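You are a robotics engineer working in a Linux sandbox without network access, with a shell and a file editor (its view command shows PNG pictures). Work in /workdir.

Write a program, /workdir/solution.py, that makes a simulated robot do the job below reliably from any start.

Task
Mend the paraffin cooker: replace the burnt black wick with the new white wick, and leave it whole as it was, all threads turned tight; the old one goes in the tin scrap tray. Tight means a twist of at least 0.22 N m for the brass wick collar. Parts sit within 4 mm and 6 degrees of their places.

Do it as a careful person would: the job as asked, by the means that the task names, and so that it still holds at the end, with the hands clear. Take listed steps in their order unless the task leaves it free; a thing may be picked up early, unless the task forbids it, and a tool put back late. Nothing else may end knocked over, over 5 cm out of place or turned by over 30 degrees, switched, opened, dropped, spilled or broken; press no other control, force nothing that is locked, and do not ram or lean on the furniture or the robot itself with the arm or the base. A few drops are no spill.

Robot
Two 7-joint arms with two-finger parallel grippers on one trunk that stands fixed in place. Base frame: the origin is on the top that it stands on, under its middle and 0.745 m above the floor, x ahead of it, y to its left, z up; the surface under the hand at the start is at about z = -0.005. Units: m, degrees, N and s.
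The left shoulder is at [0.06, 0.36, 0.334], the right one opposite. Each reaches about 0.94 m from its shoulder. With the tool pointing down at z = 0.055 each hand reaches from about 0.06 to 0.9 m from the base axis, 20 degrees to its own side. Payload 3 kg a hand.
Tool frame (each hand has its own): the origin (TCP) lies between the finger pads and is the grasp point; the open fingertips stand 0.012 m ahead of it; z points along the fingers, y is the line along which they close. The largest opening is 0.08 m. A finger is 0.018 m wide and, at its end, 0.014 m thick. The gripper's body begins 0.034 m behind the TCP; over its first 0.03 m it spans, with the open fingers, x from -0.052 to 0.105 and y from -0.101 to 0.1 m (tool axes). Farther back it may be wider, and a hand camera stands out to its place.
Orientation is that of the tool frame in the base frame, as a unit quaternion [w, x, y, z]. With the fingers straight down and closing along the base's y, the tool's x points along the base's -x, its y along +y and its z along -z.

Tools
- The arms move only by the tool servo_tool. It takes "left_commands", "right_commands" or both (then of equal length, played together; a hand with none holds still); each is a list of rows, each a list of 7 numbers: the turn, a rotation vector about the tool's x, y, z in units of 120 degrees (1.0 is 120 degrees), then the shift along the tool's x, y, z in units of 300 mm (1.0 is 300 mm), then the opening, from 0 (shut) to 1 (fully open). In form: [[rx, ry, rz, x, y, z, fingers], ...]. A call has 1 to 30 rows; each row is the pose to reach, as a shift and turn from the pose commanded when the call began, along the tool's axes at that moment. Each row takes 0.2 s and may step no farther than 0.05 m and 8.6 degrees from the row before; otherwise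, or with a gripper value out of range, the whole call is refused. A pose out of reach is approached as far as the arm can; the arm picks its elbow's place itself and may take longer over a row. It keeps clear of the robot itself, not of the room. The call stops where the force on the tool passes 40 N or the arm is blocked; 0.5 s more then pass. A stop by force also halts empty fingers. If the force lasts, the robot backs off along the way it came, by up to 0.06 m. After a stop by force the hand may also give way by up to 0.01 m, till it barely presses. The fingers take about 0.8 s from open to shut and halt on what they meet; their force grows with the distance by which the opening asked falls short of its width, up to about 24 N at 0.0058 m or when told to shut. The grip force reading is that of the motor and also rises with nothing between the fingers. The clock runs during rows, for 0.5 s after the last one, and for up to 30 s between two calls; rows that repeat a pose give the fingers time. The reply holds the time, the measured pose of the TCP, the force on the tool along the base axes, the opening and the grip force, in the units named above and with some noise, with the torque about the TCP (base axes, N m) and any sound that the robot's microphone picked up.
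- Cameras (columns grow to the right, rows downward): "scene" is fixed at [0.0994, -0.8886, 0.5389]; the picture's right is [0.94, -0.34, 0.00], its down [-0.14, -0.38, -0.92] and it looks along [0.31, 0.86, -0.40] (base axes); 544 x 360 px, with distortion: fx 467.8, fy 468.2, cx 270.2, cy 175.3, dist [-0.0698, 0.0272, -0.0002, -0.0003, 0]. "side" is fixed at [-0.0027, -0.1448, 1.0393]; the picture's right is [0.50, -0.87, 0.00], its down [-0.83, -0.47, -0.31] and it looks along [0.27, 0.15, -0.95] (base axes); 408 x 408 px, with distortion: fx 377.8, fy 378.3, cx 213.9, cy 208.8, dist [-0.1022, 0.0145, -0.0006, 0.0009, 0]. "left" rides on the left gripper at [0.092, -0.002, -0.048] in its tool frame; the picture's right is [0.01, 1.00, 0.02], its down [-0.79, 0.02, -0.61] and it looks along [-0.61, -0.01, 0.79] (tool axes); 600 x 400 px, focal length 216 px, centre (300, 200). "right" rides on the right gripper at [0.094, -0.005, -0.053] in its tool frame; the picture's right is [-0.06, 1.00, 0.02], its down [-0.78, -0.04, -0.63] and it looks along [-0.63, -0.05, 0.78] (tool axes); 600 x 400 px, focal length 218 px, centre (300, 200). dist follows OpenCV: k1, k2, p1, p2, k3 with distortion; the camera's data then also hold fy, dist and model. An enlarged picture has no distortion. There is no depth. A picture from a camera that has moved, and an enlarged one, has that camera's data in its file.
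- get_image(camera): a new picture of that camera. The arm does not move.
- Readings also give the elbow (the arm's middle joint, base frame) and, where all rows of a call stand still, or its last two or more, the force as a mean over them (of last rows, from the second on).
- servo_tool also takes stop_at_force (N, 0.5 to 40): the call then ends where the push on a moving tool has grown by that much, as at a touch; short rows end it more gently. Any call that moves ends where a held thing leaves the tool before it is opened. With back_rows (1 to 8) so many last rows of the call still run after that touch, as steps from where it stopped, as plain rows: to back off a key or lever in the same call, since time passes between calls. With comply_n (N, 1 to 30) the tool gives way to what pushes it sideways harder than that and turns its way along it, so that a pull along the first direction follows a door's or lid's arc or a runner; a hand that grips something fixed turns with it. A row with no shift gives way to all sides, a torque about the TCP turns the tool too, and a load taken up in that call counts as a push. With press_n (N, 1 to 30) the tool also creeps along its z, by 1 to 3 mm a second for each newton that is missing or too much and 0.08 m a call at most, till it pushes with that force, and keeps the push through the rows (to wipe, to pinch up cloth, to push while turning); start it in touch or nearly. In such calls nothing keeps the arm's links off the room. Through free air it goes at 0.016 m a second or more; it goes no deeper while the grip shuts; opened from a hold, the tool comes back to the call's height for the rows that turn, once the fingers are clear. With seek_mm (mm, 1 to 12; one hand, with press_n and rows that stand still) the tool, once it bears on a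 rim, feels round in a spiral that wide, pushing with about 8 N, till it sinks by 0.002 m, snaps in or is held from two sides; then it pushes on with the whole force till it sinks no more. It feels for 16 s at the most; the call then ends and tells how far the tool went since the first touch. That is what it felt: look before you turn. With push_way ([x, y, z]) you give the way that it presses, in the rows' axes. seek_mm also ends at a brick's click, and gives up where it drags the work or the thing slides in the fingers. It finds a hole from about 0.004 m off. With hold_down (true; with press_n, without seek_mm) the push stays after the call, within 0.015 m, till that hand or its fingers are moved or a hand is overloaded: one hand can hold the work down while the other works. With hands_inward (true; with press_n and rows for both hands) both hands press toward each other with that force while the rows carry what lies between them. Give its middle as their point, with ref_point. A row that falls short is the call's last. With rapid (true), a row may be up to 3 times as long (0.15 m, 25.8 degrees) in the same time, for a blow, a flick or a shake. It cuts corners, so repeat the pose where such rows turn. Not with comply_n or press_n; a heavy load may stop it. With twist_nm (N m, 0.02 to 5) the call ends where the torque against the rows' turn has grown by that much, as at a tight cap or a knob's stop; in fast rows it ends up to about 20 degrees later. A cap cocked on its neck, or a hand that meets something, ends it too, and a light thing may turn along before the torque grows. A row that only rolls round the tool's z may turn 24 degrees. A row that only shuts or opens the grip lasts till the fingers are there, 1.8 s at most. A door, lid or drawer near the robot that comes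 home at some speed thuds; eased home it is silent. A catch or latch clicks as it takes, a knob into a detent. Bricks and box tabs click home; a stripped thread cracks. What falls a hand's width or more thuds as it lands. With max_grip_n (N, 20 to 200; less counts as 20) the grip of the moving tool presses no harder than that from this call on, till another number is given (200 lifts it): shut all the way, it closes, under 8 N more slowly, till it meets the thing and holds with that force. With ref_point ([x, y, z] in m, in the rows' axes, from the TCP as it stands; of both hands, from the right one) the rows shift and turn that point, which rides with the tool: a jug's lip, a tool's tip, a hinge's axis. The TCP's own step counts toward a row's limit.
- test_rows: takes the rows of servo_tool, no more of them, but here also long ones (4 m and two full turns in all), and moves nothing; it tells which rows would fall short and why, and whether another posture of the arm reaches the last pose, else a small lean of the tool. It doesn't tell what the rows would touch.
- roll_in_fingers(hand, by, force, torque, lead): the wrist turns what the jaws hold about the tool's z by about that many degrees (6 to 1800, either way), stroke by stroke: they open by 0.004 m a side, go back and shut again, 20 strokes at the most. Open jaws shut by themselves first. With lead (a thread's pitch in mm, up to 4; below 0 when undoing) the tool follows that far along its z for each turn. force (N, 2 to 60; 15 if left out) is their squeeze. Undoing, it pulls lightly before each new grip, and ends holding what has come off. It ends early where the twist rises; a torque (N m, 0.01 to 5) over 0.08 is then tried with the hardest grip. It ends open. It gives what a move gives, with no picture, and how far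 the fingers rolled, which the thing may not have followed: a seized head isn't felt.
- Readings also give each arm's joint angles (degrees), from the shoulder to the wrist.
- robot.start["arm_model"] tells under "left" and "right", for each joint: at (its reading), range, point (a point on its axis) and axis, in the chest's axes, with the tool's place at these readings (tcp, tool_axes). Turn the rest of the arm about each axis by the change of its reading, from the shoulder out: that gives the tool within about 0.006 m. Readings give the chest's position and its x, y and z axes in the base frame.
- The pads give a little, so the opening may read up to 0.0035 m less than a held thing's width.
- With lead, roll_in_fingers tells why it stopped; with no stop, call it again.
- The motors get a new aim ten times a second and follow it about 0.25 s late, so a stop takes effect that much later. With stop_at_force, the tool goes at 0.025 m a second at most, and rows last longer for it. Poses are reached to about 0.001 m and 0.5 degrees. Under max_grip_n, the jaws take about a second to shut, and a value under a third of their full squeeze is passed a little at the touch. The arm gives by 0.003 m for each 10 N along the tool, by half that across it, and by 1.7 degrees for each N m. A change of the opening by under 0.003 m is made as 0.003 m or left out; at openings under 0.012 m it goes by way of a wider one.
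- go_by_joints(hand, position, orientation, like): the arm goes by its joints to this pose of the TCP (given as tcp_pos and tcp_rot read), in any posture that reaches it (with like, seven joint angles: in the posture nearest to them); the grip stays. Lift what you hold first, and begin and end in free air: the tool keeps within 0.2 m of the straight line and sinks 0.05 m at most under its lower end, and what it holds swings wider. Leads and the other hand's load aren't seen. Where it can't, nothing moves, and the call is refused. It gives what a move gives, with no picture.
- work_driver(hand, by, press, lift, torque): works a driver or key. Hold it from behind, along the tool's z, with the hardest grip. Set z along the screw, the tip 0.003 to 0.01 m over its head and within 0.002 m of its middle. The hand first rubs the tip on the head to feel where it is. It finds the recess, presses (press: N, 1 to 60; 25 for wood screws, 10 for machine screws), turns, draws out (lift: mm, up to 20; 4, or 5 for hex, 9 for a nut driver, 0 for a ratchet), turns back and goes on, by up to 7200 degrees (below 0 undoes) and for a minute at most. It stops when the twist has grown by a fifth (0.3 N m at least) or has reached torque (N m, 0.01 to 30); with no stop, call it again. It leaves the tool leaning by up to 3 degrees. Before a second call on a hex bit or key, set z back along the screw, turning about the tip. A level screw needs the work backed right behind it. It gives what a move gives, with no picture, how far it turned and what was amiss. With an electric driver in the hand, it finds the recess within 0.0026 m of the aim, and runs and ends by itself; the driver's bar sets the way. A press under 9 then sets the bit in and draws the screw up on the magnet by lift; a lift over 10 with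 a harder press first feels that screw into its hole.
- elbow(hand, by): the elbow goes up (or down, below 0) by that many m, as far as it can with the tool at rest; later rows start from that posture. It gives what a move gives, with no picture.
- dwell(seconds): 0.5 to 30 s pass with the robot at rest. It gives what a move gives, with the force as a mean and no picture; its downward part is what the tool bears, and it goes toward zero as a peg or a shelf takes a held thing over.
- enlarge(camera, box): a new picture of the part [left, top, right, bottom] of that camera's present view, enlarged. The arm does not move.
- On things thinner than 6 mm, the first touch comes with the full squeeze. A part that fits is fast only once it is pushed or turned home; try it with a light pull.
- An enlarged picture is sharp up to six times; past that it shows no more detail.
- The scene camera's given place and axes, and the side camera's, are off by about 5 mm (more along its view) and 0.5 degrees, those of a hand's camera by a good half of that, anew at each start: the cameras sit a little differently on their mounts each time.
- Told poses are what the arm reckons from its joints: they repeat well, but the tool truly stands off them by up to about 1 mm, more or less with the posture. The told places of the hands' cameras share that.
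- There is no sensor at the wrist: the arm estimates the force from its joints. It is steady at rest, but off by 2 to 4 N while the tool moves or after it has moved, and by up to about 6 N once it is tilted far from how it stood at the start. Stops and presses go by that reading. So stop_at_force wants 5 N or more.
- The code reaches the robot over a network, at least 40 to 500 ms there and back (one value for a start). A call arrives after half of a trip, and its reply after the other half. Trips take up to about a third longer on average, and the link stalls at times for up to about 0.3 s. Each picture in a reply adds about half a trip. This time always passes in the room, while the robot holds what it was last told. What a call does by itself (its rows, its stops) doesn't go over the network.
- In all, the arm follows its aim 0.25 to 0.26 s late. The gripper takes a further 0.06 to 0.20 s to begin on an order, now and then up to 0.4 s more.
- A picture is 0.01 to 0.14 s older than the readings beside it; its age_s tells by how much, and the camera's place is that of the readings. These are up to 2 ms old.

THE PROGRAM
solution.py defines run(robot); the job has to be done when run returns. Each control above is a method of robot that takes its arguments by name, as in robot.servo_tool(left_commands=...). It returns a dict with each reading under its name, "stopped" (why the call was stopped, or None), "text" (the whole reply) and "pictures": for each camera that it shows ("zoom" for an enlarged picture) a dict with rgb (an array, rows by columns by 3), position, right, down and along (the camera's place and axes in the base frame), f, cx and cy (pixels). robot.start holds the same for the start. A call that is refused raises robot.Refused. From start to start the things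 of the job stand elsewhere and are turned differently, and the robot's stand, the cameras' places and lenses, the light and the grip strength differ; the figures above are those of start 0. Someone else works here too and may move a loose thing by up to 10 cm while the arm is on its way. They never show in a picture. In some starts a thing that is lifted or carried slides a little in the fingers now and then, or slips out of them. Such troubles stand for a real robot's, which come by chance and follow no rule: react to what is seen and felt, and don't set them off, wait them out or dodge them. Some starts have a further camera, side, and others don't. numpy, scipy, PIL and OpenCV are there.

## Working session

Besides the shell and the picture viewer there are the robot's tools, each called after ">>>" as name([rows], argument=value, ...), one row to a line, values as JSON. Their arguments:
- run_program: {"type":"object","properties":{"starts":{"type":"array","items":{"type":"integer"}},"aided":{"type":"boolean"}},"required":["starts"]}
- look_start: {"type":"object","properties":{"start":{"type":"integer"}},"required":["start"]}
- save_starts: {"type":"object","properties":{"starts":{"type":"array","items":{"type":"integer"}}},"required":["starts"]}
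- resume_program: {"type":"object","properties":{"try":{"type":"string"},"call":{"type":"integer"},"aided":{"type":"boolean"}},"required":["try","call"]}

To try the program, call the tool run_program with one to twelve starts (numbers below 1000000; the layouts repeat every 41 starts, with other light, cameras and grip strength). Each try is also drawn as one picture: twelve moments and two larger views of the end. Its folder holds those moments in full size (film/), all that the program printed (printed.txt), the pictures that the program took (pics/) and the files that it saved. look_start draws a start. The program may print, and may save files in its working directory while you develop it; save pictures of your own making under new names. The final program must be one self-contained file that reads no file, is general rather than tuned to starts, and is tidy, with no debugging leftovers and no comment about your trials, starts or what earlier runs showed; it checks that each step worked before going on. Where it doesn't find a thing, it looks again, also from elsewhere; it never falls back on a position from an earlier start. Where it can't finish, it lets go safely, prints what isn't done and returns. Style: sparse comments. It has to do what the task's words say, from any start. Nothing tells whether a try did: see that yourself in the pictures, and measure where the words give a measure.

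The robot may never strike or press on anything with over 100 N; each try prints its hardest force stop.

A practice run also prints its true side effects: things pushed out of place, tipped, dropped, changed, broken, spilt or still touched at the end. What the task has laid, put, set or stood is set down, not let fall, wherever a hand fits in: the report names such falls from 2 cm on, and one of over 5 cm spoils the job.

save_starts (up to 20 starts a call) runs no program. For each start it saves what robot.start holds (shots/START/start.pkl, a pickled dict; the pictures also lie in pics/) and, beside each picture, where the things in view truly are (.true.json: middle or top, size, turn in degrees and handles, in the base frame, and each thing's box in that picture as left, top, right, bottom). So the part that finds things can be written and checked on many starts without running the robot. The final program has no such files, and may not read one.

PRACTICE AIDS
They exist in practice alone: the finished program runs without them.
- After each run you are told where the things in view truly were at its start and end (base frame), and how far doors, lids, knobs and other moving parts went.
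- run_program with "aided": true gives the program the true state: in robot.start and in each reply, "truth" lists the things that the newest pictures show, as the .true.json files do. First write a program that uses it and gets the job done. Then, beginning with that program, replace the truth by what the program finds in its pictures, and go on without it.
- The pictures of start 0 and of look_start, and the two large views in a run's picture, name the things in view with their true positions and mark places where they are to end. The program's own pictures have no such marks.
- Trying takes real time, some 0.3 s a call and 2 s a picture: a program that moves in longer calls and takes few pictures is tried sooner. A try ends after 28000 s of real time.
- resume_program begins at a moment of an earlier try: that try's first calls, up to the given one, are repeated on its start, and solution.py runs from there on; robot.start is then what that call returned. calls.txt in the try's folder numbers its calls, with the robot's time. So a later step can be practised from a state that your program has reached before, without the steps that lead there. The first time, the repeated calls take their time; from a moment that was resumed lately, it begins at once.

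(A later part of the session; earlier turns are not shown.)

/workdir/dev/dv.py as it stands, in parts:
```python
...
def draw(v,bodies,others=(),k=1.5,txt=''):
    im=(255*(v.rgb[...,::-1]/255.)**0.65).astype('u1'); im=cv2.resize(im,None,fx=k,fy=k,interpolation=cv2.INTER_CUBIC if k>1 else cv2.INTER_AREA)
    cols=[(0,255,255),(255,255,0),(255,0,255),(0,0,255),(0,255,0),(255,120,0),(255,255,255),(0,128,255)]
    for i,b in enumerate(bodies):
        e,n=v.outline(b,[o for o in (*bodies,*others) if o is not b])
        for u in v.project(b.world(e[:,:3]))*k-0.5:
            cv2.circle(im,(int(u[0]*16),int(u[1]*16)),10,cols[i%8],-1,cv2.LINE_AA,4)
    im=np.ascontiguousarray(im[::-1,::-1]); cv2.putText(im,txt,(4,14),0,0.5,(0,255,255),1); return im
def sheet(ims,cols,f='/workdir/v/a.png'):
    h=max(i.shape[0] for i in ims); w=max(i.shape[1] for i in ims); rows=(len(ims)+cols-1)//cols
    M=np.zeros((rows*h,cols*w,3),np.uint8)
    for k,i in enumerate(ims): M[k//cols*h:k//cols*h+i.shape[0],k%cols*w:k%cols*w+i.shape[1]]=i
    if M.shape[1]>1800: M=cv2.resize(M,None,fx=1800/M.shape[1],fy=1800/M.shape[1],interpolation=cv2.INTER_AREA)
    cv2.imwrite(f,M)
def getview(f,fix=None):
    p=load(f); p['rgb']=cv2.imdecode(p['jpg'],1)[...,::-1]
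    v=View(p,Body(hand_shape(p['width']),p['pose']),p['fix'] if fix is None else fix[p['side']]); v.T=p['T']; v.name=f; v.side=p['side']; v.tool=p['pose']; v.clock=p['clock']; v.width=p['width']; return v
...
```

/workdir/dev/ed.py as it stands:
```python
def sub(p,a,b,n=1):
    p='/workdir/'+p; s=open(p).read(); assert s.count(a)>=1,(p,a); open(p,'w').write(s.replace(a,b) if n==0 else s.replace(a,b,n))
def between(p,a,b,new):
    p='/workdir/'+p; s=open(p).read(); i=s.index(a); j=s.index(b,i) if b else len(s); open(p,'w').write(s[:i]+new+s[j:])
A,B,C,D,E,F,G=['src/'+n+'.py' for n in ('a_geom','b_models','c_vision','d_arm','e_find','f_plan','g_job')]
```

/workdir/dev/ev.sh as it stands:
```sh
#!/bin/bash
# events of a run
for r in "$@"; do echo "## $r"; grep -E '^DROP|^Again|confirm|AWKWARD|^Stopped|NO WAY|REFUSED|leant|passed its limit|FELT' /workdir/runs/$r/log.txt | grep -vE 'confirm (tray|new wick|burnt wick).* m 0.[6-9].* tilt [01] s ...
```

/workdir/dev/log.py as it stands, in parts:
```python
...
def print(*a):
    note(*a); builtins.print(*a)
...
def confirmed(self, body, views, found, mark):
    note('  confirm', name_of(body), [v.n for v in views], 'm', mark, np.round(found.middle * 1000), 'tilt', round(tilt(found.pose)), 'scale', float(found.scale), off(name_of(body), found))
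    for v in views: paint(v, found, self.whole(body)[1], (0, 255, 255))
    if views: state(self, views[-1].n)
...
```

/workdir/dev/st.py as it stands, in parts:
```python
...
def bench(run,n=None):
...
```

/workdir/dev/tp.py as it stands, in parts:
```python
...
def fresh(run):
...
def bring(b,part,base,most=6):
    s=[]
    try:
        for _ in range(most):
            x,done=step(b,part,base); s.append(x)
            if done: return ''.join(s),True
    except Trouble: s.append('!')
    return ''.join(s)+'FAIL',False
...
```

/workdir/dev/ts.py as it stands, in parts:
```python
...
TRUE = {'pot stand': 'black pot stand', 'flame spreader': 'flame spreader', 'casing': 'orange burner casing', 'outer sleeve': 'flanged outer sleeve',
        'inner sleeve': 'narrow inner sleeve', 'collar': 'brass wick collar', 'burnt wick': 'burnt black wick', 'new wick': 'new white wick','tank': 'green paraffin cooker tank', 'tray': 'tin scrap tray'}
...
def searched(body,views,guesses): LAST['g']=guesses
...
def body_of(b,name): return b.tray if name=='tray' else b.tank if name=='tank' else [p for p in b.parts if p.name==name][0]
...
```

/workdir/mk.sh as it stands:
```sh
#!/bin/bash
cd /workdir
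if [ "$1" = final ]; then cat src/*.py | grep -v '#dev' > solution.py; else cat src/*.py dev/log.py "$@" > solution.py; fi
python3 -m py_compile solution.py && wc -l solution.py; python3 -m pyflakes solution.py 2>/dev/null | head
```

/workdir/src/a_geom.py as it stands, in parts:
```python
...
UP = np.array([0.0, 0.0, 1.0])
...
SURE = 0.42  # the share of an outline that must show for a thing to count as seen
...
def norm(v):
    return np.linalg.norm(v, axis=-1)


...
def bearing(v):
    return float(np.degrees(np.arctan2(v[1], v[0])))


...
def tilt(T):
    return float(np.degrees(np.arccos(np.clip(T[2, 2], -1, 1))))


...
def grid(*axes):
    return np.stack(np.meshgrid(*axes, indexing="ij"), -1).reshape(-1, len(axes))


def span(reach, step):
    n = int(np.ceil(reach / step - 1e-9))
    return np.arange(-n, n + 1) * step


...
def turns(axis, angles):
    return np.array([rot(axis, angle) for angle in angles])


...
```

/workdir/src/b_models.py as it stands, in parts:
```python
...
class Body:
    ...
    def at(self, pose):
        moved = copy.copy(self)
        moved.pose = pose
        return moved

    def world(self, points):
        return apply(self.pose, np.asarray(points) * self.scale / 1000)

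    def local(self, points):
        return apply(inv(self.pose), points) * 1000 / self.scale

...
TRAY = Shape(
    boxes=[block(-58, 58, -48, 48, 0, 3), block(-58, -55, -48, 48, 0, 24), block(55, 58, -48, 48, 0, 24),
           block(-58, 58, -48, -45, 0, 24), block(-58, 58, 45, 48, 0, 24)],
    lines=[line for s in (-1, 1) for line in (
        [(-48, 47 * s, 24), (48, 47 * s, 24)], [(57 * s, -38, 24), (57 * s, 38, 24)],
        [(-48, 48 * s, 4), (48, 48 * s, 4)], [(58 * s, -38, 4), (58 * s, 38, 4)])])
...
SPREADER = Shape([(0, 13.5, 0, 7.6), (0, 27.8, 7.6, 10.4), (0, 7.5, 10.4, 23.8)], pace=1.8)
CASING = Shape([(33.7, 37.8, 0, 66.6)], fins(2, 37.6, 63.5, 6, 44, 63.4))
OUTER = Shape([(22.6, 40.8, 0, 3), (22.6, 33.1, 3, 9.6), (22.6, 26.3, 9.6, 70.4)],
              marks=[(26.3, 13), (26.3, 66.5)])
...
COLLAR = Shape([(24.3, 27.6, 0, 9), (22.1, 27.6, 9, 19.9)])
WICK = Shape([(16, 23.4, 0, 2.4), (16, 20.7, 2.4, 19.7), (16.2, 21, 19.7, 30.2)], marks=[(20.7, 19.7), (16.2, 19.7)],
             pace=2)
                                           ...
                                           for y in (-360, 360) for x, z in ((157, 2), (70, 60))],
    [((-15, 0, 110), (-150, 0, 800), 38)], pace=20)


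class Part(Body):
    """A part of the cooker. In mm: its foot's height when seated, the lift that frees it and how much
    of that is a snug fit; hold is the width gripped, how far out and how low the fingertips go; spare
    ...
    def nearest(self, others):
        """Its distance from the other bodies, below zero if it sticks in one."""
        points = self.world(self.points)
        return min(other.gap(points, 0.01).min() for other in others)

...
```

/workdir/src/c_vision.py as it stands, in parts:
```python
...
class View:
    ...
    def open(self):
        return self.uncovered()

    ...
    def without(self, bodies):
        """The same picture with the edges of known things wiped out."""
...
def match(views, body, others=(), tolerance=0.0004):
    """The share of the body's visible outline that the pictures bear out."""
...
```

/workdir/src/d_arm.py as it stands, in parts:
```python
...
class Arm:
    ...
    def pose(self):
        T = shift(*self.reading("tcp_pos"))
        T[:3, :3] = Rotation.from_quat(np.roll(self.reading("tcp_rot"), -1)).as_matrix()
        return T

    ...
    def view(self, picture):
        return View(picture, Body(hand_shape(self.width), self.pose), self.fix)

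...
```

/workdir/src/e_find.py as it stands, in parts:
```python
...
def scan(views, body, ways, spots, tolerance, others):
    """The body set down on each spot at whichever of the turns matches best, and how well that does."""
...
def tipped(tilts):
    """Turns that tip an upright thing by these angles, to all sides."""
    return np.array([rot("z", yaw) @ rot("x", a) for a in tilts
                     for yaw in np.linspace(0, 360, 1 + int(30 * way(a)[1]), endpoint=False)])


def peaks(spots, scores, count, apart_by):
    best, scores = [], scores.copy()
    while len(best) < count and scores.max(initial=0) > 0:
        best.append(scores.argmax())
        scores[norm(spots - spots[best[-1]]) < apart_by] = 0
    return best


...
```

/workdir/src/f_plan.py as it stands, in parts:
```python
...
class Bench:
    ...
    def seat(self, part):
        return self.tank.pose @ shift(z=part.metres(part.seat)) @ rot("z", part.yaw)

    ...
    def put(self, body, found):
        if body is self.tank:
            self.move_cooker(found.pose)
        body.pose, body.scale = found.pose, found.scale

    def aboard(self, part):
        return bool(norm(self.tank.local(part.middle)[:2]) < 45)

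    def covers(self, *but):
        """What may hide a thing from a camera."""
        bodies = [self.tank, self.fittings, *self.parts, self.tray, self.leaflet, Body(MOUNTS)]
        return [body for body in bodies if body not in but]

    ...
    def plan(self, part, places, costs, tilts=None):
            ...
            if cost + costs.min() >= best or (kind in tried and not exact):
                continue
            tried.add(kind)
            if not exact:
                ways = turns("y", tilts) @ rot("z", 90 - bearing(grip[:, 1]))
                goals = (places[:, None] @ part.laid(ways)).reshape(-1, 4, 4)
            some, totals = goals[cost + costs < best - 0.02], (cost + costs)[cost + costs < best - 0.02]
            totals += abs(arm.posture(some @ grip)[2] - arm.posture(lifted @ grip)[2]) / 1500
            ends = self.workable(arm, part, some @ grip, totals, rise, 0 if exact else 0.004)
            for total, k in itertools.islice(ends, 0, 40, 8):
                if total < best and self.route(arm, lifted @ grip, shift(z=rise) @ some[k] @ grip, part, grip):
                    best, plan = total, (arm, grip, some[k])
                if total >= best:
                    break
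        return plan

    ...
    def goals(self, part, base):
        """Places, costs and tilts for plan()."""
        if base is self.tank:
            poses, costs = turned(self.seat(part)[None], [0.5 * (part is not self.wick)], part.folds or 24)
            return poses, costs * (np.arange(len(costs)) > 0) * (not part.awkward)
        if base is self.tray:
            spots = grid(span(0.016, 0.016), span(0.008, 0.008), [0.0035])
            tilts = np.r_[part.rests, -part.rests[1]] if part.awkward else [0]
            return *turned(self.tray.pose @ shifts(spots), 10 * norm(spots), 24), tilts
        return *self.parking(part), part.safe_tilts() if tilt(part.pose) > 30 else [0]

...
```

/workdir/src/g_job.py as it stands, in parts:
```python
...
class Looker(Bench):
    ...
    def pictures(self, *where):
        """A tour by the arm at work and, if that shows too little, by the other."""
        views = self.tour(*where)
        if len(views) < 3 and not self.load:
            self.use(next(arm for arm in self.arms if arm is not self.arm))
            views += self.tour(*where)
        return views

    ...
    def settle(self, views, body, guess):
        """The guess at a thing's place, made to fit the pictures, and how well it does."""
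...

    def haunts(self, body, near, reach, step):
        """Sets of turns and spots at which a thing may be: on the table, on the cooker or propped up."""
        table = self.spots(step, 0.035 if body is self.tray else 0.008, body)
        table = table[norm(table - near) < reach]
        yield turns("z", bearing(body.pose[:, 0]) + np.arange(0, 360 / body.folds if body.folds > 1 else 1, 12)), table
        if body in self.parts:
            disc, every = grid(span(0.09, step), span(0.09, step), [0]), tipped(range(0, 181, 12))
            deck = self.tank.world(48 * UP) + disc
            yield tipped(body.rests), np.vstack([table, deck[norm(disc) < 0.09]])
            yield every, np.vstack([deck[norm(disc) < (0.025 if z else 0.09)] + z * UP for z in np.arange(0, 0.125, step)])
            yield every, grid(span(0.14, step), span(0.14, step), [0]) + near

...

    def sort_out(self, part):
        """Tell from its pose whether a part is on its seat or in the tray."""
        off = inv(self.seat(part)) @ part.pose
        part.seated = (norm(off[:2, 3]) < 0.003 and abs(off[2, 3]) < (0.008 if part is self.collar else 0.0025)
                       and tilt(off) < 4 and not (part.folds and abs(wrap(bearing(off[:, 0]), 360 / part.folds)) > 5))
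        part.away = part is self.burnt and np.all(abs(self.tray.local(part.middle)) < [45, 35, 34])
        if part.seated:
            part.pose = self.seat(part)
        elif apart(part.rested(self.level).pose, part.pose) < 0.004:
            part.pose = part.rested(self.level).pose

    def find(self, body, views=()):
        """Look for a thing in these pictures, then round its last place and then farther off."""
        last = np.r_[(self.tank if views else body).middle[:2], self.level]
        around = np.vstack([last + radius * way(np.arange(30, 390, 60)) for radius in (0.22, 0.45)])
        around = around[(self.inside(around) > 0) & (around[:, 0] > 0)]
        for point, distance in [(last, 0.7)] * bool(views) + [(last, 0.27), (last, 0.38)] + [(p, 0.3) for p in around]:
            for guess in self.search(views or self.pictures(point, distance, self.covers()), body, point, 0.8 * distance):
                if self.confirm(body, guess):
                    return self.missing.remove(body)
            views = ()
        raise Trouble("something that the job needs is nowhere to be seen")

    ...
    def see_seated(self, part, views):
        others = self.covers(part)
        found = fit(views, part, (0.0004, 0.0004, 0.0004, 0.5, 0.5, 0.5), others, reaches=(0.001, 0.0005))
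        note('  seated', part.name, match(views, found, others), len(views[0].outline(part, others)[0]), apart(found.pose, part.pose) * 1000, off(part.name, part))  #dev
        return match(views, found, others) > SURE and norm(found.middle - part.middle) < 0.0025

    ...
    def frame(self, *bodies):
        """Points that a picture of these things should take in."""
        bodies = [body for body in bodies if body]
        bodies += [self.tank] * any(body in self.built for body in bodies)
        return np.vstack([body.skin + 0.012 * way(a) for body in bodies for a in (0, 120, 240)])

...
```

View /workdir/v/a.png

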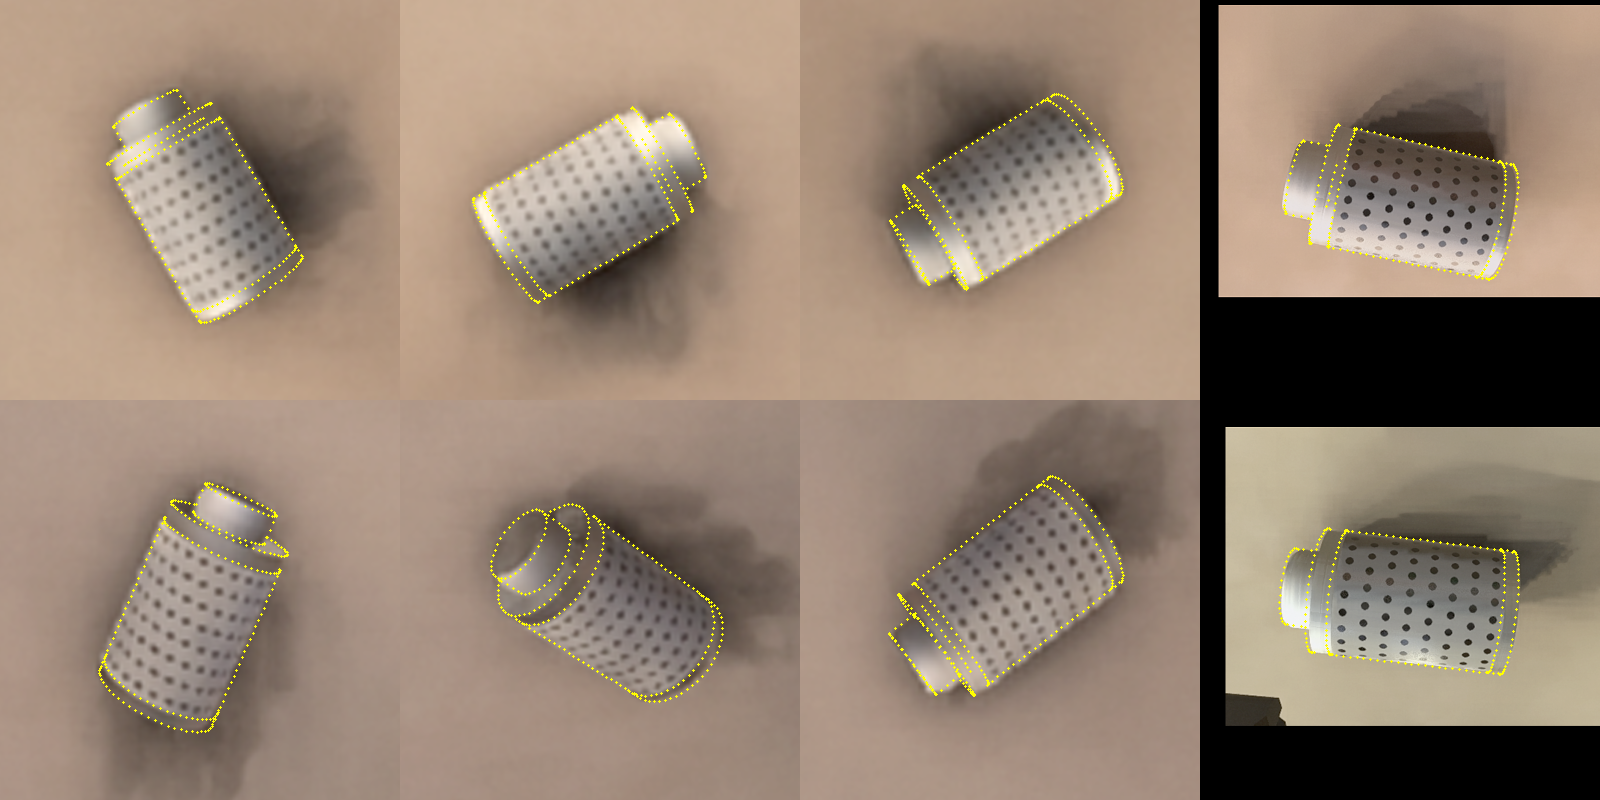

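```bash
cd /workdir/dev && export OMP_NUM_THREADS=1 && cp -r ../src src_027 && cat > e1.py <<'E'
from ed import *
sub(F,"totals, rise, 0 if exact else 0.004)","totals, rise, 0 if exact or part is self.burnt else 0.004)")
sub(F,"""            spots = grid(span(0.016, 0.016), span(0.008, 0.008), [0.0035])
""","""            spots = grid(span(0.018, 0.018), span(0.01, 0.01), [0.0035, 0.015])
""")
sub(F,"10 * norm(spots), 24), tilts","norm(spots * [10, 10, 60]), 24), tilts")
between(G,"    def haunts(","    def sort_out(",'''    def haunts(self, body, near, step):
        """Sets of turns and spots at which a thing may be: on the table, on the cooker or propped up."""
        table = self.spots(step, 0.035 if body is self.tray else 0.008, body)
        yield turns("z", bearing(body.pose[:, 0]) + np.arange(0, 360 / body.folds if body.folds > 1 else 1, 12)), table
        if body in self.parts:
            disc, every = grid(span(0.09, step), span(0.09, step), [0]), tipped(range(0, 181, 12))
            deck = self.tank.world(48 * UP) + disc
            yield tipped(body.rests), np.vstack([table, deck[norm(disc) < 0.09]])
            yield every, np.vstack([deck[norm(disc) < (0.025 if z else 0.09)] + z * UP for z in np.arange(0, 0.125, step)])
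            yield every, grid(span(0.14, step), span(0.14, step), [self.level]) + near * [1, 1, 0]

    def search(self, views, body, near, reach):
        """Where the pictures may have a thing and how well, one place after another."""
        whole, others = self.whole(body)
        if body in self.parts and self.aboard(body) and match(views, body.at(self.seat(body)), others, 0.002) > SURE:
            yield self.settle(views, body, body.at(self.seat(body)))
        wiped, step, guesses = [view.without(others) for view in views[:4]], max(0.004, 0.1 * body.radius), []
        for ways, spots in self.haunts(body, near, step):
            spots = spots[norm((spots - near)[:, :2]) < reach]
            poses, scores = scan(wiped, whole, ways, spots, step / 2, others)
            hits = [whole.at(poses[k]) for k in peaks(spots, scores, 20, min(0.02, reach / 4))]
            hits = [hit for hit in hits if body not in self.parts or hit.nearest(others) > -2 * step]
            guesses = sorted(guesses + [self.settle(views, body, hit) for hit in hits[:3]], key=lambda guess: guess[0])
            searched(body, views, guesses[::-1])  #dev
            if guesses and guesses[-1][0] > 0.3:
                yield guesses[-1]
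                guesses = [guess for guess in guesses if norm(guess[1].middle - guesses[-1][1].middle) > 0.01]
        yield from (guess for guess in guesses[-1:] if guess[0] > 0.2)

    def confirm(self, body, guess):
        """Go close to where a thing seems to be and record how it lies, if it is thereabouts."""
        before = body.at(body.pose)
        self.put(body, guess)
        near = [body, self.tray] + self.built * self.aboard(body)
        views = self.pictures(guess.middle, 0.13 + 1.3 * body.radius, near, self.frame(guess))
        tries = views and itertools.chain([self.settle(views, body, guess)], self.search(views, body, guess.middle, 0.03))
        found = next((found for mark, found in tries if mark > SURE), before)
        confirmed(self, body, views, guess if found is before else found, match(views, found, self.whole(body)[1]) * (found is not before))  #dev
        self.put(body, found)
        if found is not before and body in self.parts:
            self.sort_out(body)
        return found is not before

''')
sub(G,"for guess in self.search(views or","for _, guess in self.search(views or")
E
python3 e1.py && cat > u4.py <<'E'
from ts import *
import re
for run in sys.argv[1:]:
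  for l in open('/workdir/runs/%s/log.txt'%run):
    m=re.match(r'  confirm ([a-z ]+) \[([\d, ]+)\] m ([-\d.]+) \[(.*?)\]',l)
    if not m or float(m[3])>0.42: continue
    ns=eval('['+m[2]+']'); b=bench(run,ns[-1]); body=body_of(b,m[1]); vs=[getview('/workdir/runs/%s/v%03d.pkl'%(run,n)) for n in ns]
    near=np.array(m[4].split(),float)/1000; t=vs[-1].T.get(TRUE[m[1]]); c=np.array(t.get('centre') or t['top']); t0=time.time(); ys=[]
    for mark,g in b.search(vs,body,near,0.03):
        ys.append((round(mark,2),int(norm(g.middle-c)*1000),round(tilt(g.pose))))
        if mark>SURE: break
    print(run[9:],m[1],ns[0],'off',int(norm(near-c)*1000),t.get('tilt'),ys,'%.0fs'%(time.time()-t0),flush=True)
E
(python3 u4.py 027_start19 027_start24 027_start20 > /tmp/a.txt 2>&1 &) ; python3 u4.py 027_start18; sleep 20; cat /tmp/a.txt; cd ..; ./dev/ev.sh 027_start20 | uniq | tail -n +14 | head -30
```

```text
18 inner sleeve 46 off 17 91 [(0.73, 0, 90)] 14s
18 inner sleeve 52 off 20 91 [(0.47, 1, 90)] 14s
18 inner sleeve 55 off 15 91 [(0.63, 1, 90)] 15s
18 inner sleeve 64 off 16 91 [(0.66, 0, 90)] 15s
19 inner sleeve 39 off 14 91 [(0.62, 0, 90)] 15s
19 inner sleeve 45 off 16 91 [(0.59, 0, 90)] 15s
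24 inner sleeve 55 off 172 91 [] 21s
24 inner sleeve 61 off 14 91 [(0.53, 0, 90)] 14s
== casing None left 150 [0.372 0.411] AWKWARD 90 -> 90 129
NO WAY [ 0.23 -77.92 -0.27 -91.15 6.89 59.77]
Again casing Again [] take/approach/go/balk 388
== casing None left 140 [0.372 0.411] AWKWARD 90 -> 90 130
 confirm casing v47 m 0.83 [344 423 37.] tilt 90 err [ 0.1 -0.1] z 28.4 yaw 0.3 tilt 90
== casing None left 140 [0.452 0.371] AWKWARD 90 -> 90 163
 confirm casing v56 m 0.88 [420 381 36.] tilt 90 err [ 0 -0.1] z 27.8 yaw 0.3 tilt 90
== casing None left 140 [0.333 0.38 ] AWKWARD 90 -> 90 192
 confirm casing v65 m 0.19 [241 219 32.] tilt 180 err [ -60.9 -161.7] z 28.6 yaw 4.6 tilt 90
 confirm casing v68 m 0.83 [302 381 36.] tilt 90 err [0.5 0.2] z 27.8 yaw -0.1 tilt 90
== casing None left 140 [0.529 0.396] AWKWARD 90 -> 90 227
 confirm casing v77 m 0.86 [501 381 36.] tilt 90 err [-0.1 0.3] z 27.9 yaw -0.3 tilt 90
== casing None right 55 [0.46 0.34] AWKWARD 90 -> 0 258
Again outer sleeve Lost [] take/creep 831
 confirm outer sleeve v88 m 0.69 [ 324 -193 106.] tilt 1 err [-0.2 -0.2] z -0.4 tilt 0
DROP inner sleeve 44 [ 370 -474 108.]
Again inner sleeve Lost [] jaws/send 928
 confirm inner sleeve v99 m 0.16 [ 257 -575 32.] tilt 0 err [-153.9 -113.6] z 7.9 tilt 91
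 confirm inner sleeve v102 m 0.12 [ 258 -576 42.] tilt 163 err [-152.8 -115.3] z 14.6 tilt 91
 confirm inner sleeve v105 m 0.21 [ 252 -578 43.] tilt 10 err [-158.6 -116.9] z 18.0 tilt 91
 confirm inner sleeve v108 m 0.22 [ 314 -249 75.] tilt 71 err [-97.3 212.3] z 58.9 tilt 91
 confirm inner sleeve v114 m 0.56 [ 412 -461 17.] tilt 90 err [ 0.8 -0.2] z 6.4 tilt 91
== inner sleeve None right 95 [ 0.38 -0.506] AWKWARD 90 -> 10 361
Again inner sleeve Lost [] take/creep 1114
 confirm inner sleeve v121 m 0.08 [ 267 -570 38.] tilt 138 err [-148.8 -111.6] z 9.0 tilt 91
 confirm inner sleeve v127 m 0 [ 246 -580 32.] tilt 0 err [-169.7 -121.9] z 6.8 tilt 91
 confirm inner sleeve v130 m 0.1 [ 409 -444 18.] tilt 90 err [-6.7 14.4] z 6.6 tilt 91
 confirm inner sleeve v136 m 0.56 [ 416 -457 16.] tilt 90 err [0.3 0.6] z 5.2 tilt 91
== inner sleeve None right 95 [ 0.38 -0.506] AWKWARD 90 -> 10 504
 confirm inner sleeve v145 m 0.81 [ 380 -506 31.] tilt 0 err [ 0.7 -0.1] z -0.4 tilt 0
```

```bash
sleep 200; tail -n +5 /tmp/a.txt; cd /workdir/dev; export OMP_NUM_THREADS=1; cat > u5.py <<'E'
from tp import *
for run in ('027_start19','025_start36'):
    b=fresh(run); t0=time.time(); out=[bring(b,p,None)[0] for p in b.parts[:6]]+[bring(b,b.burnt,b.tray)[0]]
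    print(run,out,b.tray.local(b.burnt.pose[:3,3]).round(),b.caution,'%.0fs'%(time.time()-t0))
E
python3 u5.py; cd ..; ./mk.sh
```

```text
20 casing 65 off 173 90 [(0.51, 181, 90)] 20s
20 inner sleeve 99 off 192 91 [(0.28, 202, 162)] 21s
20 inner sleeve 102 off 193 91 [] 21s
20 inner sleeve 105 off 199 91 [(0.26, 202, 180)] 17s
20 inner sleeve 108 off 240 91 [(0.25, 254, 84)] 16s
20 inner sleeve 121 off 187 91 [(0.24, 208, 180)] 22s
20 inner sleeve 127 off 209 91 [] 20s
20 inner sleeve 130 off 15 91 [(0.62, 1, 90)] 14s
027_start19 ['l_0', 'l_0', 'r_0', 'r_0', 'r_0', 'l_0', 'l>0'] [-18.   0.   4.] 1 15s
025_start36 ['l_0', 'l_0', 'r_0', 'r_0', 'r_0', 'l_0', 'l>0'] [ -0. -10.   4.] 1 12s
1995 solution.py
```

```bash
cd /workdir/dev; export OMP_NUM_THREADS=1; cat > u6.py <<'E'
from ts import *
run='027_start20'; ns=[65,66,67]; b=bench(run,67); vs=[getview('/workdir/runs/%s/v%03d.pkl'%(run,n)) for n in ns]
for mark,g in b.search(vs,b.casing,np.array([.241,.219,.032]),0.03):
    if mark>SURE: break
o=b.covers(b.casing)
print(mark,match(vs,g,o),match([v.without(o) for v in vs],g,o),g.nearest(o),[round(match([v],g,o),2) for v in vs])
sheet([draw(v,[g,b.tray],k=0.8) for v in vs],3)
E
python3 u6.py; cd ..; cat runs/02[1-7]_*/log.txt | grep -E '^  (confirm|see v)' | python3 -c "
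import sys,re,collections,numpy as np
d=collections.defaultdict(list)
for l in sys.stdin:
    m=re.match(r'  (confirm|see) (?:v\d+ )?([a-z ]+?) (?:\[.*?\] )?m ([-\d.]+).*err \[(.*?)\]',l)
    if m: d[m[2],m[1],np.abs(np.array(m[4].split(),float)).max()<(7 if m[2]=='tray' else 3)].append(float(m[3]))
for k in sorted(d):
    v=np.sort(d[k]); print(*k,len(v),v[:5] if k[2] else v[::-1][:5],np.median(v))
"
```

```text
0.5126081183245375 0.5126081183245375 0.36719784752099893 -0.001292115344690244 [0.51, 0.42, 0.58]
burnt wick confirm True 12 [0.67 0.75 0.76 0.77 0.8 ] 0.825
burnt wick see True 50 [0.65 0.69 0.69 0.73 0.73] 0.85
casing confirm False 5 [0.19 0.   0.   0.   0.  ] 0.0
casing confirm True 10 [0.8  0.83 0.83 0.85 0.86] 0.865
casing see True 55 [0.65 0.8  0.81 0.81 0.82] 0.88
collar confirm False 14 [0.52 0.41 0.4  0.22 0.22] 0.12000000000000001
collar confirm True 3 [0.81 0.92 0.92] 0.92
collar see False 2 [ 0. -0.] 0.0
collar see True 165 [0.49 0.62 0.65 0.67 0.67] 0.81
flame spreader confirm False 22 [0.47 0.34 0.29 0.18 0.15] 0.0
flame spreader see False 2 [ 0.12 -0.  ] 0.06
flame spreader see True 46 [0.58 0.63 0.69 0.71 0.71] 0.81
inner sleeve confirm False 26 [0.34 0.29 0.22 0.21 0.19] 0.095
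inner sleeve confirm True 13 [0.53 0.55 0.56 0.56 0.56] 0.59
inner sleeve see False 2 [ 0.18 -0.01] 0.08499999999999999
inner sleeve see True 57 [0.52 0.59 0.61 0.64 0.65] 0.79
new wick confirm False 3 [0.62 0.   0.  ] 0.0
new wick confirm True 26 [0.61 0.81 0.82 0.82 0.83] 0.89
new wick see False 3 [ 0.01  0.   -0.01] 0.0
new wick see True 27 [0.79 0.81 0.82 0.82 0.82] 0.88
outer sleeve confirm True 4 [0.69 0.72 0.74 0.78] 0.73
outer sleeve see True 50 [0.68 0.69 0.7  0.71 0.71] 0.78
pot stand confirm True 1 [0.82] 0.82
pot stand see True 52 [0.63 0.65 0.7  0.7  0.72] 0.81
tank see True 1198 [0.44 0.48 0.5  0.51 0.52] 0.78
tray confirm True 36 [0.93 0.94 0.95 0.95 0.95] 0.98
tray see True 37 [0.82 0.84 0.86 0.9  0.9 ] 0.92
```

View /workdir/v/a.png

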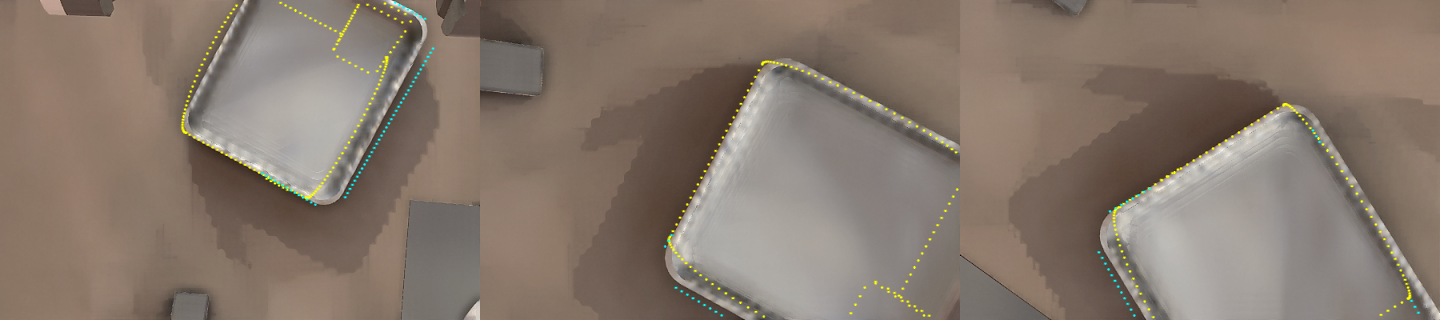

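```bash
cd /workdir/dev && cat > e2.py <<'E'
from ed import *
sub(G,"if mark > SURE), before)","if mark > SURER.get(body.shape, SURE)), before)")
sub(B,"""pace=20)


class Part""","""pace=20)
SURER = {TRAY: 0.65, CASING: 0.6, COLLAR: 0.53, WICK: 0.5, OUTER: 0.5, SPREADER: 0.48}  # in a search, for plain shapes


class Part""")
sub(G,"return match(views, found, others) > SURE and norm","return match(views, found, others) > 0.32 and norm")
E
python3 e2.py; cd ..; grep -h '^  seated' runs/02[2-7]_*/log.txt | awk '{n=$2; if ($3 !~ /^[-0-9]/) {m=$4} else {m=$3}; if (!(n in lo)|| m<lo[n]) lo[n]=m; c[n]++} END {for (k in lo) print k, c[k], lo[k]}'; ./mk.sh
```

```text
inner 25 0.0
new 30 0.63
flame 36 0.38
pot 24 0.61
outer 24 0.48
casing 36 0.72
collar 13 0.78
1996 solution.py
```

>>> run_program(starts=[11,16,22,36,19,18,20], aided=true)

```text
start 11: the program ran to its end; ended at 1521 s after 764 calls; force stops 0; side effects: none; picture: runs/028_start11/film.png
truly, at the start (base frame, m): green paraffin cooker tank middle [0.19, -0.155, 0.037], turned -109.0 degrees; new white wick middle [0.098, 0.042, 0.006], turned 27.0 degrees; flanged outer sleeve middle [0.19, -0.155, 0.103], turned -109.0 degrees; orange burner casing middle [0.19, -0.155, 0.104], turned -109.0 degrees; flame spreader middle [0.19, -0.155, 0.147], turned -109.0 degrees; black pot stand middle [0.19, -0.155, 0.112], turned -109.0 degrees; tin scrap tray top [0.22, 0.058, -0.006], turned 85.0 degrees; paraffin cooker leaflet middle [0.438, -0.143, 0.133], turned -92.0 degrees
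truly, at the end (base frame, m): green paraffin cooker tank middle [0.19, -0.154, 0.037], turned -103.0 degrees; new white wick middle [0.19, -0.154, 0.066], turned 45.0 degrees; flanged outer sleeve middle [0.191, -0.155, 0.103], turned -104.0 degrees; orange burner casing middle [0.191, -0.155, 0.104], turned -104.0 degrees; flame spreader middle [0.191, -0.154, 0.147], turned -103.0 degrees; black pot stand middle [0.191, -0.155, 0.112], turned -103.0 degrees; brass wick collar middle [0.19, -0.154, 0.055], turned -20.0 degrees; burnt black wick middle [0.218, 0.059, 0.01], turned -110.0 degrees; tin scrap tray top [0.22, 0.058, -0.006], turned 85.0 degrees

start 16: the program ran to its end; ended at 1527 s after 647 calls; force stops 0; side effects: none; picture: runs/028_start16/film.png
truly, at the start (base frame, m): green paraffin cooker tank middle [0.217, -0.144, 0.041], turned -123.0 degrees; new white wick middle [0.114, 0.162, 0.01], turned -103.0 degrees; flanged outer sleeve middle [0.217, -0.144, 0.107], turned -123.0 degrees; orange burner casing middle [0.217, -0.144, 0.108], turned -123.0 degrees; flame spreader middle [0.217, -0.144, 0.152], turned -123.0 degrees; black pot stand middle [0.217, -0.144, 0.116], turned -123.0 degrees; brass wick collar middle [0.217, -0.144, 0.059], turned -123.0 degrees; tin scrap tray top [0.239, 0.222, -0.003], turned -115.0 degrees; paraffin cooker leaflet middle [0.498, -0.011, 0.137], turned -97.0 degrees
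truly, at the end (base frame, m): green paraffin cooker tank middle [0.21, -0.139, 0.041], turned -138.0 degrees; new white wick middle [0.211, -0.138, 0.07], turned -62.0 degrees; narrow inner sleeve middle [0.21, -0.138, 0.112], turned -83.0 degrees; flanged outer sleeve middle [0.21, -0.138, 0.107], turned -139.0 degrees; orange burner casing middle [0.21, -0.139, 0.108], turned -138.0 degrees; flame spreader middle [0.21, -0.139, 0.152], turned -138.0 degrees; black pot stand middle [0.21, -0.139, 0.116], turned -138.0 degrees; brass wick collar middle [0.21, -0.139, 0.059], turned -94.0 degrees; burnt black wick middle [0.247, 0.219, 0.013], turned -130.0 degrees; tin scrap tray top [0.239, 0.222, -0.003], turned -115.0 degrees

start 22: the program ran to its end; ended at 1430 s after 598 calls; force stops 0; side effects: none; picture: runs/028_start22/film.png
truly, at the start (base frame, m): green paraffin cooker tank middle [0.239, -0.147, 0.04], turned -70.0 degrees; new white wick middle [0.233, 0.123, 0.01], turned 177.0 degrees; flanged outer sleeve middle [0.239, -0.147, 0.101], turned -70.0 degrees; orange burner casing middle [0.239, -0.147, 0.102], turned -70.0 degrees; flame spreader middle [0.239, -0.147, 0.143], turned -70.0 degrees; black pot stand middle [0.239, -0.147, 0.11], turned -70.0 degrees; brass wick collar middle [0.239, -0.147, 0.056], turned -70.0 degrees; tin scrap tray top [0.384, 0.143, -0.001], turned -135.0 degrees; paraffin cooker leaflet middle [0.471, -0.214, 0.138], turned -95.0 degrees; tin scrap tray middle [0.384, 0.143, 0.007], turned -135.0 degrees
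truly, at the end (base frame, m): green paraffin cooker tank middle [0.24, -0.137, 0.04], turned -75.0 degrees; new white wick middle [0.24, -0.137, 0.067], turned 162.0 degrees; narrow inner sleeve middle [0.24, -0.137, 0.106], turned -73.0 degrees; flanged outer sleeve middle [0.24, -0.137, 0.101], turned -73.0 degrees; orange burner casing middle [0.24, -0.137, 0.102], turned -74.0 degrees; flame spreader middle [0.24, -0.138, 0.143], turned -71.0 degrees; black pot stand middle [0.24, -0.137, 0.11], turned -75.0 degrees; brass wick collar middle [0.24, -0.137, 0.056], turned -92.0 degrees; burnt black wick middle [0.384, 0.144, 0.014], turned 14.0 degrees; tin scrap tray top [0.384, 0.143, -0.001], turned -135.0 degrees

start 36: the program ran to its end; ended at 1206 s after 630 calls; force stops 0; side effects: none; picture: runs/028_start36/film.png
truly, at the start (base frame, m): green paraffin cooker tank middle [0.226, -0.095, 0.036], turned -91.0 degrees; new white wick middle [0.287, 0.25, 0.006], turned 18.0 degrees; flanged outer sleeve middle [0.226, -0.095, 0.101], turned -91.0 degrees; orange burner casing middle [0.226, -0.095, 0.101], turned -91.0 degrees; flame spreader middle [0.226, -0.095, 0.144], turned -91.0 degrees; black pot stand middle [0.226, -0.095, 0.109], turned -91.0 degrees; brass wick collar middle [0.226, -0.095, 0.054], turned -91.0 degrees; tin scrap tray top [0.164, 0.252, -0.006], turned -161.0 degrees; paraffin cooker leaflet middle [0.545, -0.103, 0.113], turned -79.0 degrees
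truly, at the end (base frame, m): green paraffin cooker tank middle [0.222, -0.09, 0.036], turned -98.0 degrees; new white wick middle [0.222, -0.09, 0.065], turned -49.0 degrees; flanged outer sleeve middle [0.223, -0.09, 0.1], turned -98.0 degrees; orange burner casing middle [0.223, -0.09, 0.101], turned -97.0 degrees; flame spreader middle [0.222, -0.089, 0.144], turned -96.0 degrees; black pot stand middle [0.222, -0.09, 0.109], turned -97.0 degrees; brass wick collar middle [0.222, -0.09, 0.054], turned -86.0 degrees; burnt black wick middle [0.167, 0.244, 0.01], turned -131.0 degrees; tin scrap tray top [0.164, 0.252, -0.006], turned -161.0 degrees

start 19: the program ran to its end; ended at 1740 s after 826 calls; force stops 0; side effects: none; picture: runs/028_start19/film.png
truly, at the start (base frame, m): green paraffin cooker tank middle [0.167, -0.146, 0.035], turned -88.0 degrees; new white wick middle [0.223, 0.102, 0.006], turned 125.0 degrees; flanged outer sleeve middle [0.167, -0.146, 0.095], turned -88.0 degrees; orange burner casing middle [0.167, -0.146, 0.096], turned -88.0 degrees; flame spreader middle [0.167, -0.146, 0.136], turned -88.0 degrees; black pot stand middle [0.167, -0.146, 0.103], turned -88.0 degrees; brass wick collar middle [0.167, -0.146, 0.051], turned -88.0 degrees; tin scrap tray top [0.185, 0.262, -0.005], turned -75.0 degrees; paraffin cooker leaflet middle [0.503, -0.239, 0.127], turned -79.0 degrees
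truly, at the end (base frame, m): green paraffin cooker tank middle [0.164, -0.145, 0.035], turned -94.0 degrees; flanged outer sleeve middle [0.164, -0.145, 0.095], turned -92.0 degrees; orange burner casing middle [0.163, -0.145, 0.096], turned -94.0 degrees; flame spreader middle [0.164, -0.145, 0.136], turned -169.0 degrees; black pot stand middle [0.164, -0.146, 0.103], turned 176.0 degrees; brass wick collar middle [0.164, -0.145, 0.051], turned 158.0 degrees; burnt black wick middle [0.191, 0.246, 0.01], turned -135.0 degrees; tin scrap tray top [0.185, 0.261, -0.005], turned -75.0 degrees
Stopped: something that the job needs is nowhere to be seen.

start 18: the program ran to its end; ended at 1289 s after 665 calls; force stops 0; side effects: none; picture: runs/028_start18/film.png
truly, at the start (base frame, m): green paraffin cooker tank middle [0.352, -0.123, 0.043], turned -99.0 degrees; new white wick middle [0.339, 0.099, 0.013], turned -29.0 degrees; flanged outer sleeve middle [0.352, -0.123, 0.106], turned -99.0 degrees; orange burner casing middle [0.352, -0.123, 0.107], turned -99.0 degrees; flame spreader middle [0.352, -0.123, 0.149], turned -99.0 degrees; black pot stand middle [0.352, -0.123, 0.114], turned -99.0 degrees; brass wick collar middle [0.352, -0.123, 0.06], turned -99.0 degrees; tin scrap tray top [0.177, 0.126, 0.001], turned 158.0 degrees; paraffin cooker leaflet middle [0.621, -0.012, 0.137], turned -83.0 degrees
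truly, at the end (base frame, m): green paraffin cooker tank middle [0.348, -0.12, 0.043], turned -105.0 degrees; new white wick middle [0.347, -0.121, 0.071], turned -59.0 degrees; narrow inner sleeve middle [0.347, -0.12, 0.111], turned -102.0 degrees; flanged outer sleeve middle [0.347, -0.12, 0.106], turned -105.0 degrees; orange burner casing middle [0.347, -0.12, 0.107], turned -105.0 degrees; flame spreader middle [0.347, -0.12, 0.149], turned -105.0 degrees; black pot stand middle [0.348, -0.121, 0.114], turned -105.0 degrees; brass wick collar middle [0.348, -0.12, 0.06], turned -22.0 degrees; burnt black wick middle [0.177, 0.128, 0.017], turned -98.0 degrees; tin scrap tray top [0.177, 0.126, 0.001], turned 158.0 degrees

start 20: the program ran to its end; ended at 1385 s after 705 calls; force stops 0; side effects: none; picture: runs/028_start20/film.png
truly, at the start (base frame, m): green paraffin cooker tank middle [0.324, -0.193, 0.044], turned -113.0 degrees; new white wick middle [0.397, 0.001, 0.015], turned 59.0 degrees; flanged outer sleeve middle [0.324, -0.193, 0.106], turned -113.0 degrees; orange burner casing middle [0.324, -0.193, 0.106], turned -113.0 degrees; flame spreader middle [0.324, -0.193, 0.147], turned -113.0 degrees; black pot stand middle [0.324, -0.193, 0.114], turned -113.0 degrees; brass wick collar middle [0.324, -0.193, 0.061], turned -113.0 degrees; paraffin cooker leaflet middle [0.583, -0.106, 0.133], turned -93.0 degrees
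truly, at the end (base frame, m): green paraffin cooker tank middle [0.321, -0.197, 0.044], turned -120.0 degrees; new white wick middle [0.321, -0.196, 0.071], turned 38.0 degrees; flanged outer sleeve middle [0.321, -0.197, 0.105], turned -119.0 degrees; orange burner casing middle [0.321, -0.197, 0.106], turned -120.0 degrees; flame spreader middle [0.32, -0.197, 0.147], turned -120.0 degrees; black pot stand middle [0.32, -0.196, 0.114], turned 60.0 degrees; brass wick collar middle [0.321, -0.197, 0.061], turned 43.0 degrees; burnt black wick middle [0.231, 0.194, 0.018], turned -100.0 degrees; tin scrap tray top [0.222, 0.197, 0.003], turned -116.0 degrees
```

```bash
cd /workdir && for r in 11 16 22 36 19 18 20; do ./dev/ev.sh 028_start$r | uniq | head -16; done; grep -h '^  seated' runs/028_*/log.txt | awk '{n=$2; if ($3 !~ /^[-0-9]/) {m=$4} else {m=$3}; if (!(n in lo)|| m<lo[n]) lo[n]=m; c[n]++} END {for (k in lo) print k, c[k], lo[k]}'
```

```text
## 028_start11
Again inner sleeve Again ['inner sleeve'] take/approach/see 1129
 confirm inner sleeve v95 m 0.68 [ 395 -640 9.] tilt 90 err [-0.1 1.3] z 2.7 tilt 90
== inner sleeve tank right 95 [ 0.19 -0.154] AWKWARD 90 -> 0 168
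 confirm burnt wick v129 m 0.57 [217 59 8.] tilt 0 err [-0.7 -0.2] z -1.3 tilt 0
## 028_start16
Again inner sleeve Again ['inner sleeve'] take/approach/see 1120
 confirm inner sleeve v84 m 0.58 [ 375 -484 12.] tilt 90 err [-0.2 0.6] z 6.4 tilt 91
== inner sleeve tank right 45 [ 0.21 -0.139] AWKWARD 90 -> 0 131
## 028_start22
Again outer sleeve Again ['outer sleeve'] take/approach/see 1102
 confirm outer sleeve v83 m 0.79 [ 228 -356 29.] tilt 0 err [0.7 0.9] z -0.9 tilt 0
## 028_start36
## 028_start19
Again pot stand Lost [] lower/go 174
 confirm pot stand v23 m 0.76 [455 329 55.] tilt 0 err [-0.1 -0 ] z 0.8 yaw 0.0 tilt 0
REFUSED it found no way there; nothing moved
Again flame spreader Again ['flame spreader'] take/approach/see 1142
 confirm flame spreader v101 m 0.83 [ 373 -357 3.] tilt 0 err [ 0.3 -0.2] z 0.5 tilt 0
 confirm tray [] m 0.0 [186 264 3.] tilt 0 err [0.6 2.7] yaw 0.3 tilt None
 confirm tray v123 m 0.0 [ 80 230 3.] tilt 0 err [-105.3 -31 ] z 0.2 yaw 81.7 tilt 0
 ! the left forearm leant on something, up to 50 N | hardest press of base, trunk or arm so far: 50 N | stopped in row 13 (left ha
 confirm tray v129 m 0.0 [ 88 207 3.] tilt 0 err [-97 -53.7] z 0.2 yaw 74.5 tilt 0
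 confirm tray v132 m 0.0 [271 284 3.] tilt 0 err [86 23.2] z 0.2 yaw 0.8 tilt 0
 confirm tray v138 m 0.0 [209 297 2.] tilt 0 err [24.1 36.4] z 0.2 yaw -22.3 tilt 0
 confirm tray v144 m 0.0 [211 468 3.] tilt 0 err [ 26.5 207.1] z 0.2 yaw -13.5 tilt 0
 confirm tray v150 m 0.0 [307 -50 4.] tilt 0 err [ 121.9 -310.6] z 0.2 yaw -6.7 tilt 0
 confirm tray v153 m 0.0 [41 99 3.] tilt 0 err [-144.1 -162.4] z 0.2 yaw -25.0 tilt 0
 confirm tray v159 m 0.0 [320 -79 4.] tilt 0 err [ 135.3 -339.8] z 0.2 yaw -10.5 tilt 0
## 028_start18
## 028_start20
Again pot stand Lost [] lower/go 161
 confirm pot stand v23 m 0.79 [ 611 -537 65.] tilt 0 err [0.5 0.3] z 1.1 yaw 0.4 tilt 0
down new wick [0.342 0.397 0.235] 0.18 FELT
Again inner sleeve Lost [] lower/go 1050
 confirm inner sleeve v96 m 0.85 [ 383 -374 32.] tilt 0 err [ 0.8 -0.6] z -0.2 tilt 0
down inner sleeve [-1.865 -8.456 -0.698] 0.53 FELT
inner 14 0.0
new 14 0.64
flame 21 0.4
pot 14 0.64
outer 14 0.58
casing 21 0.73
collar 7 0.0
```

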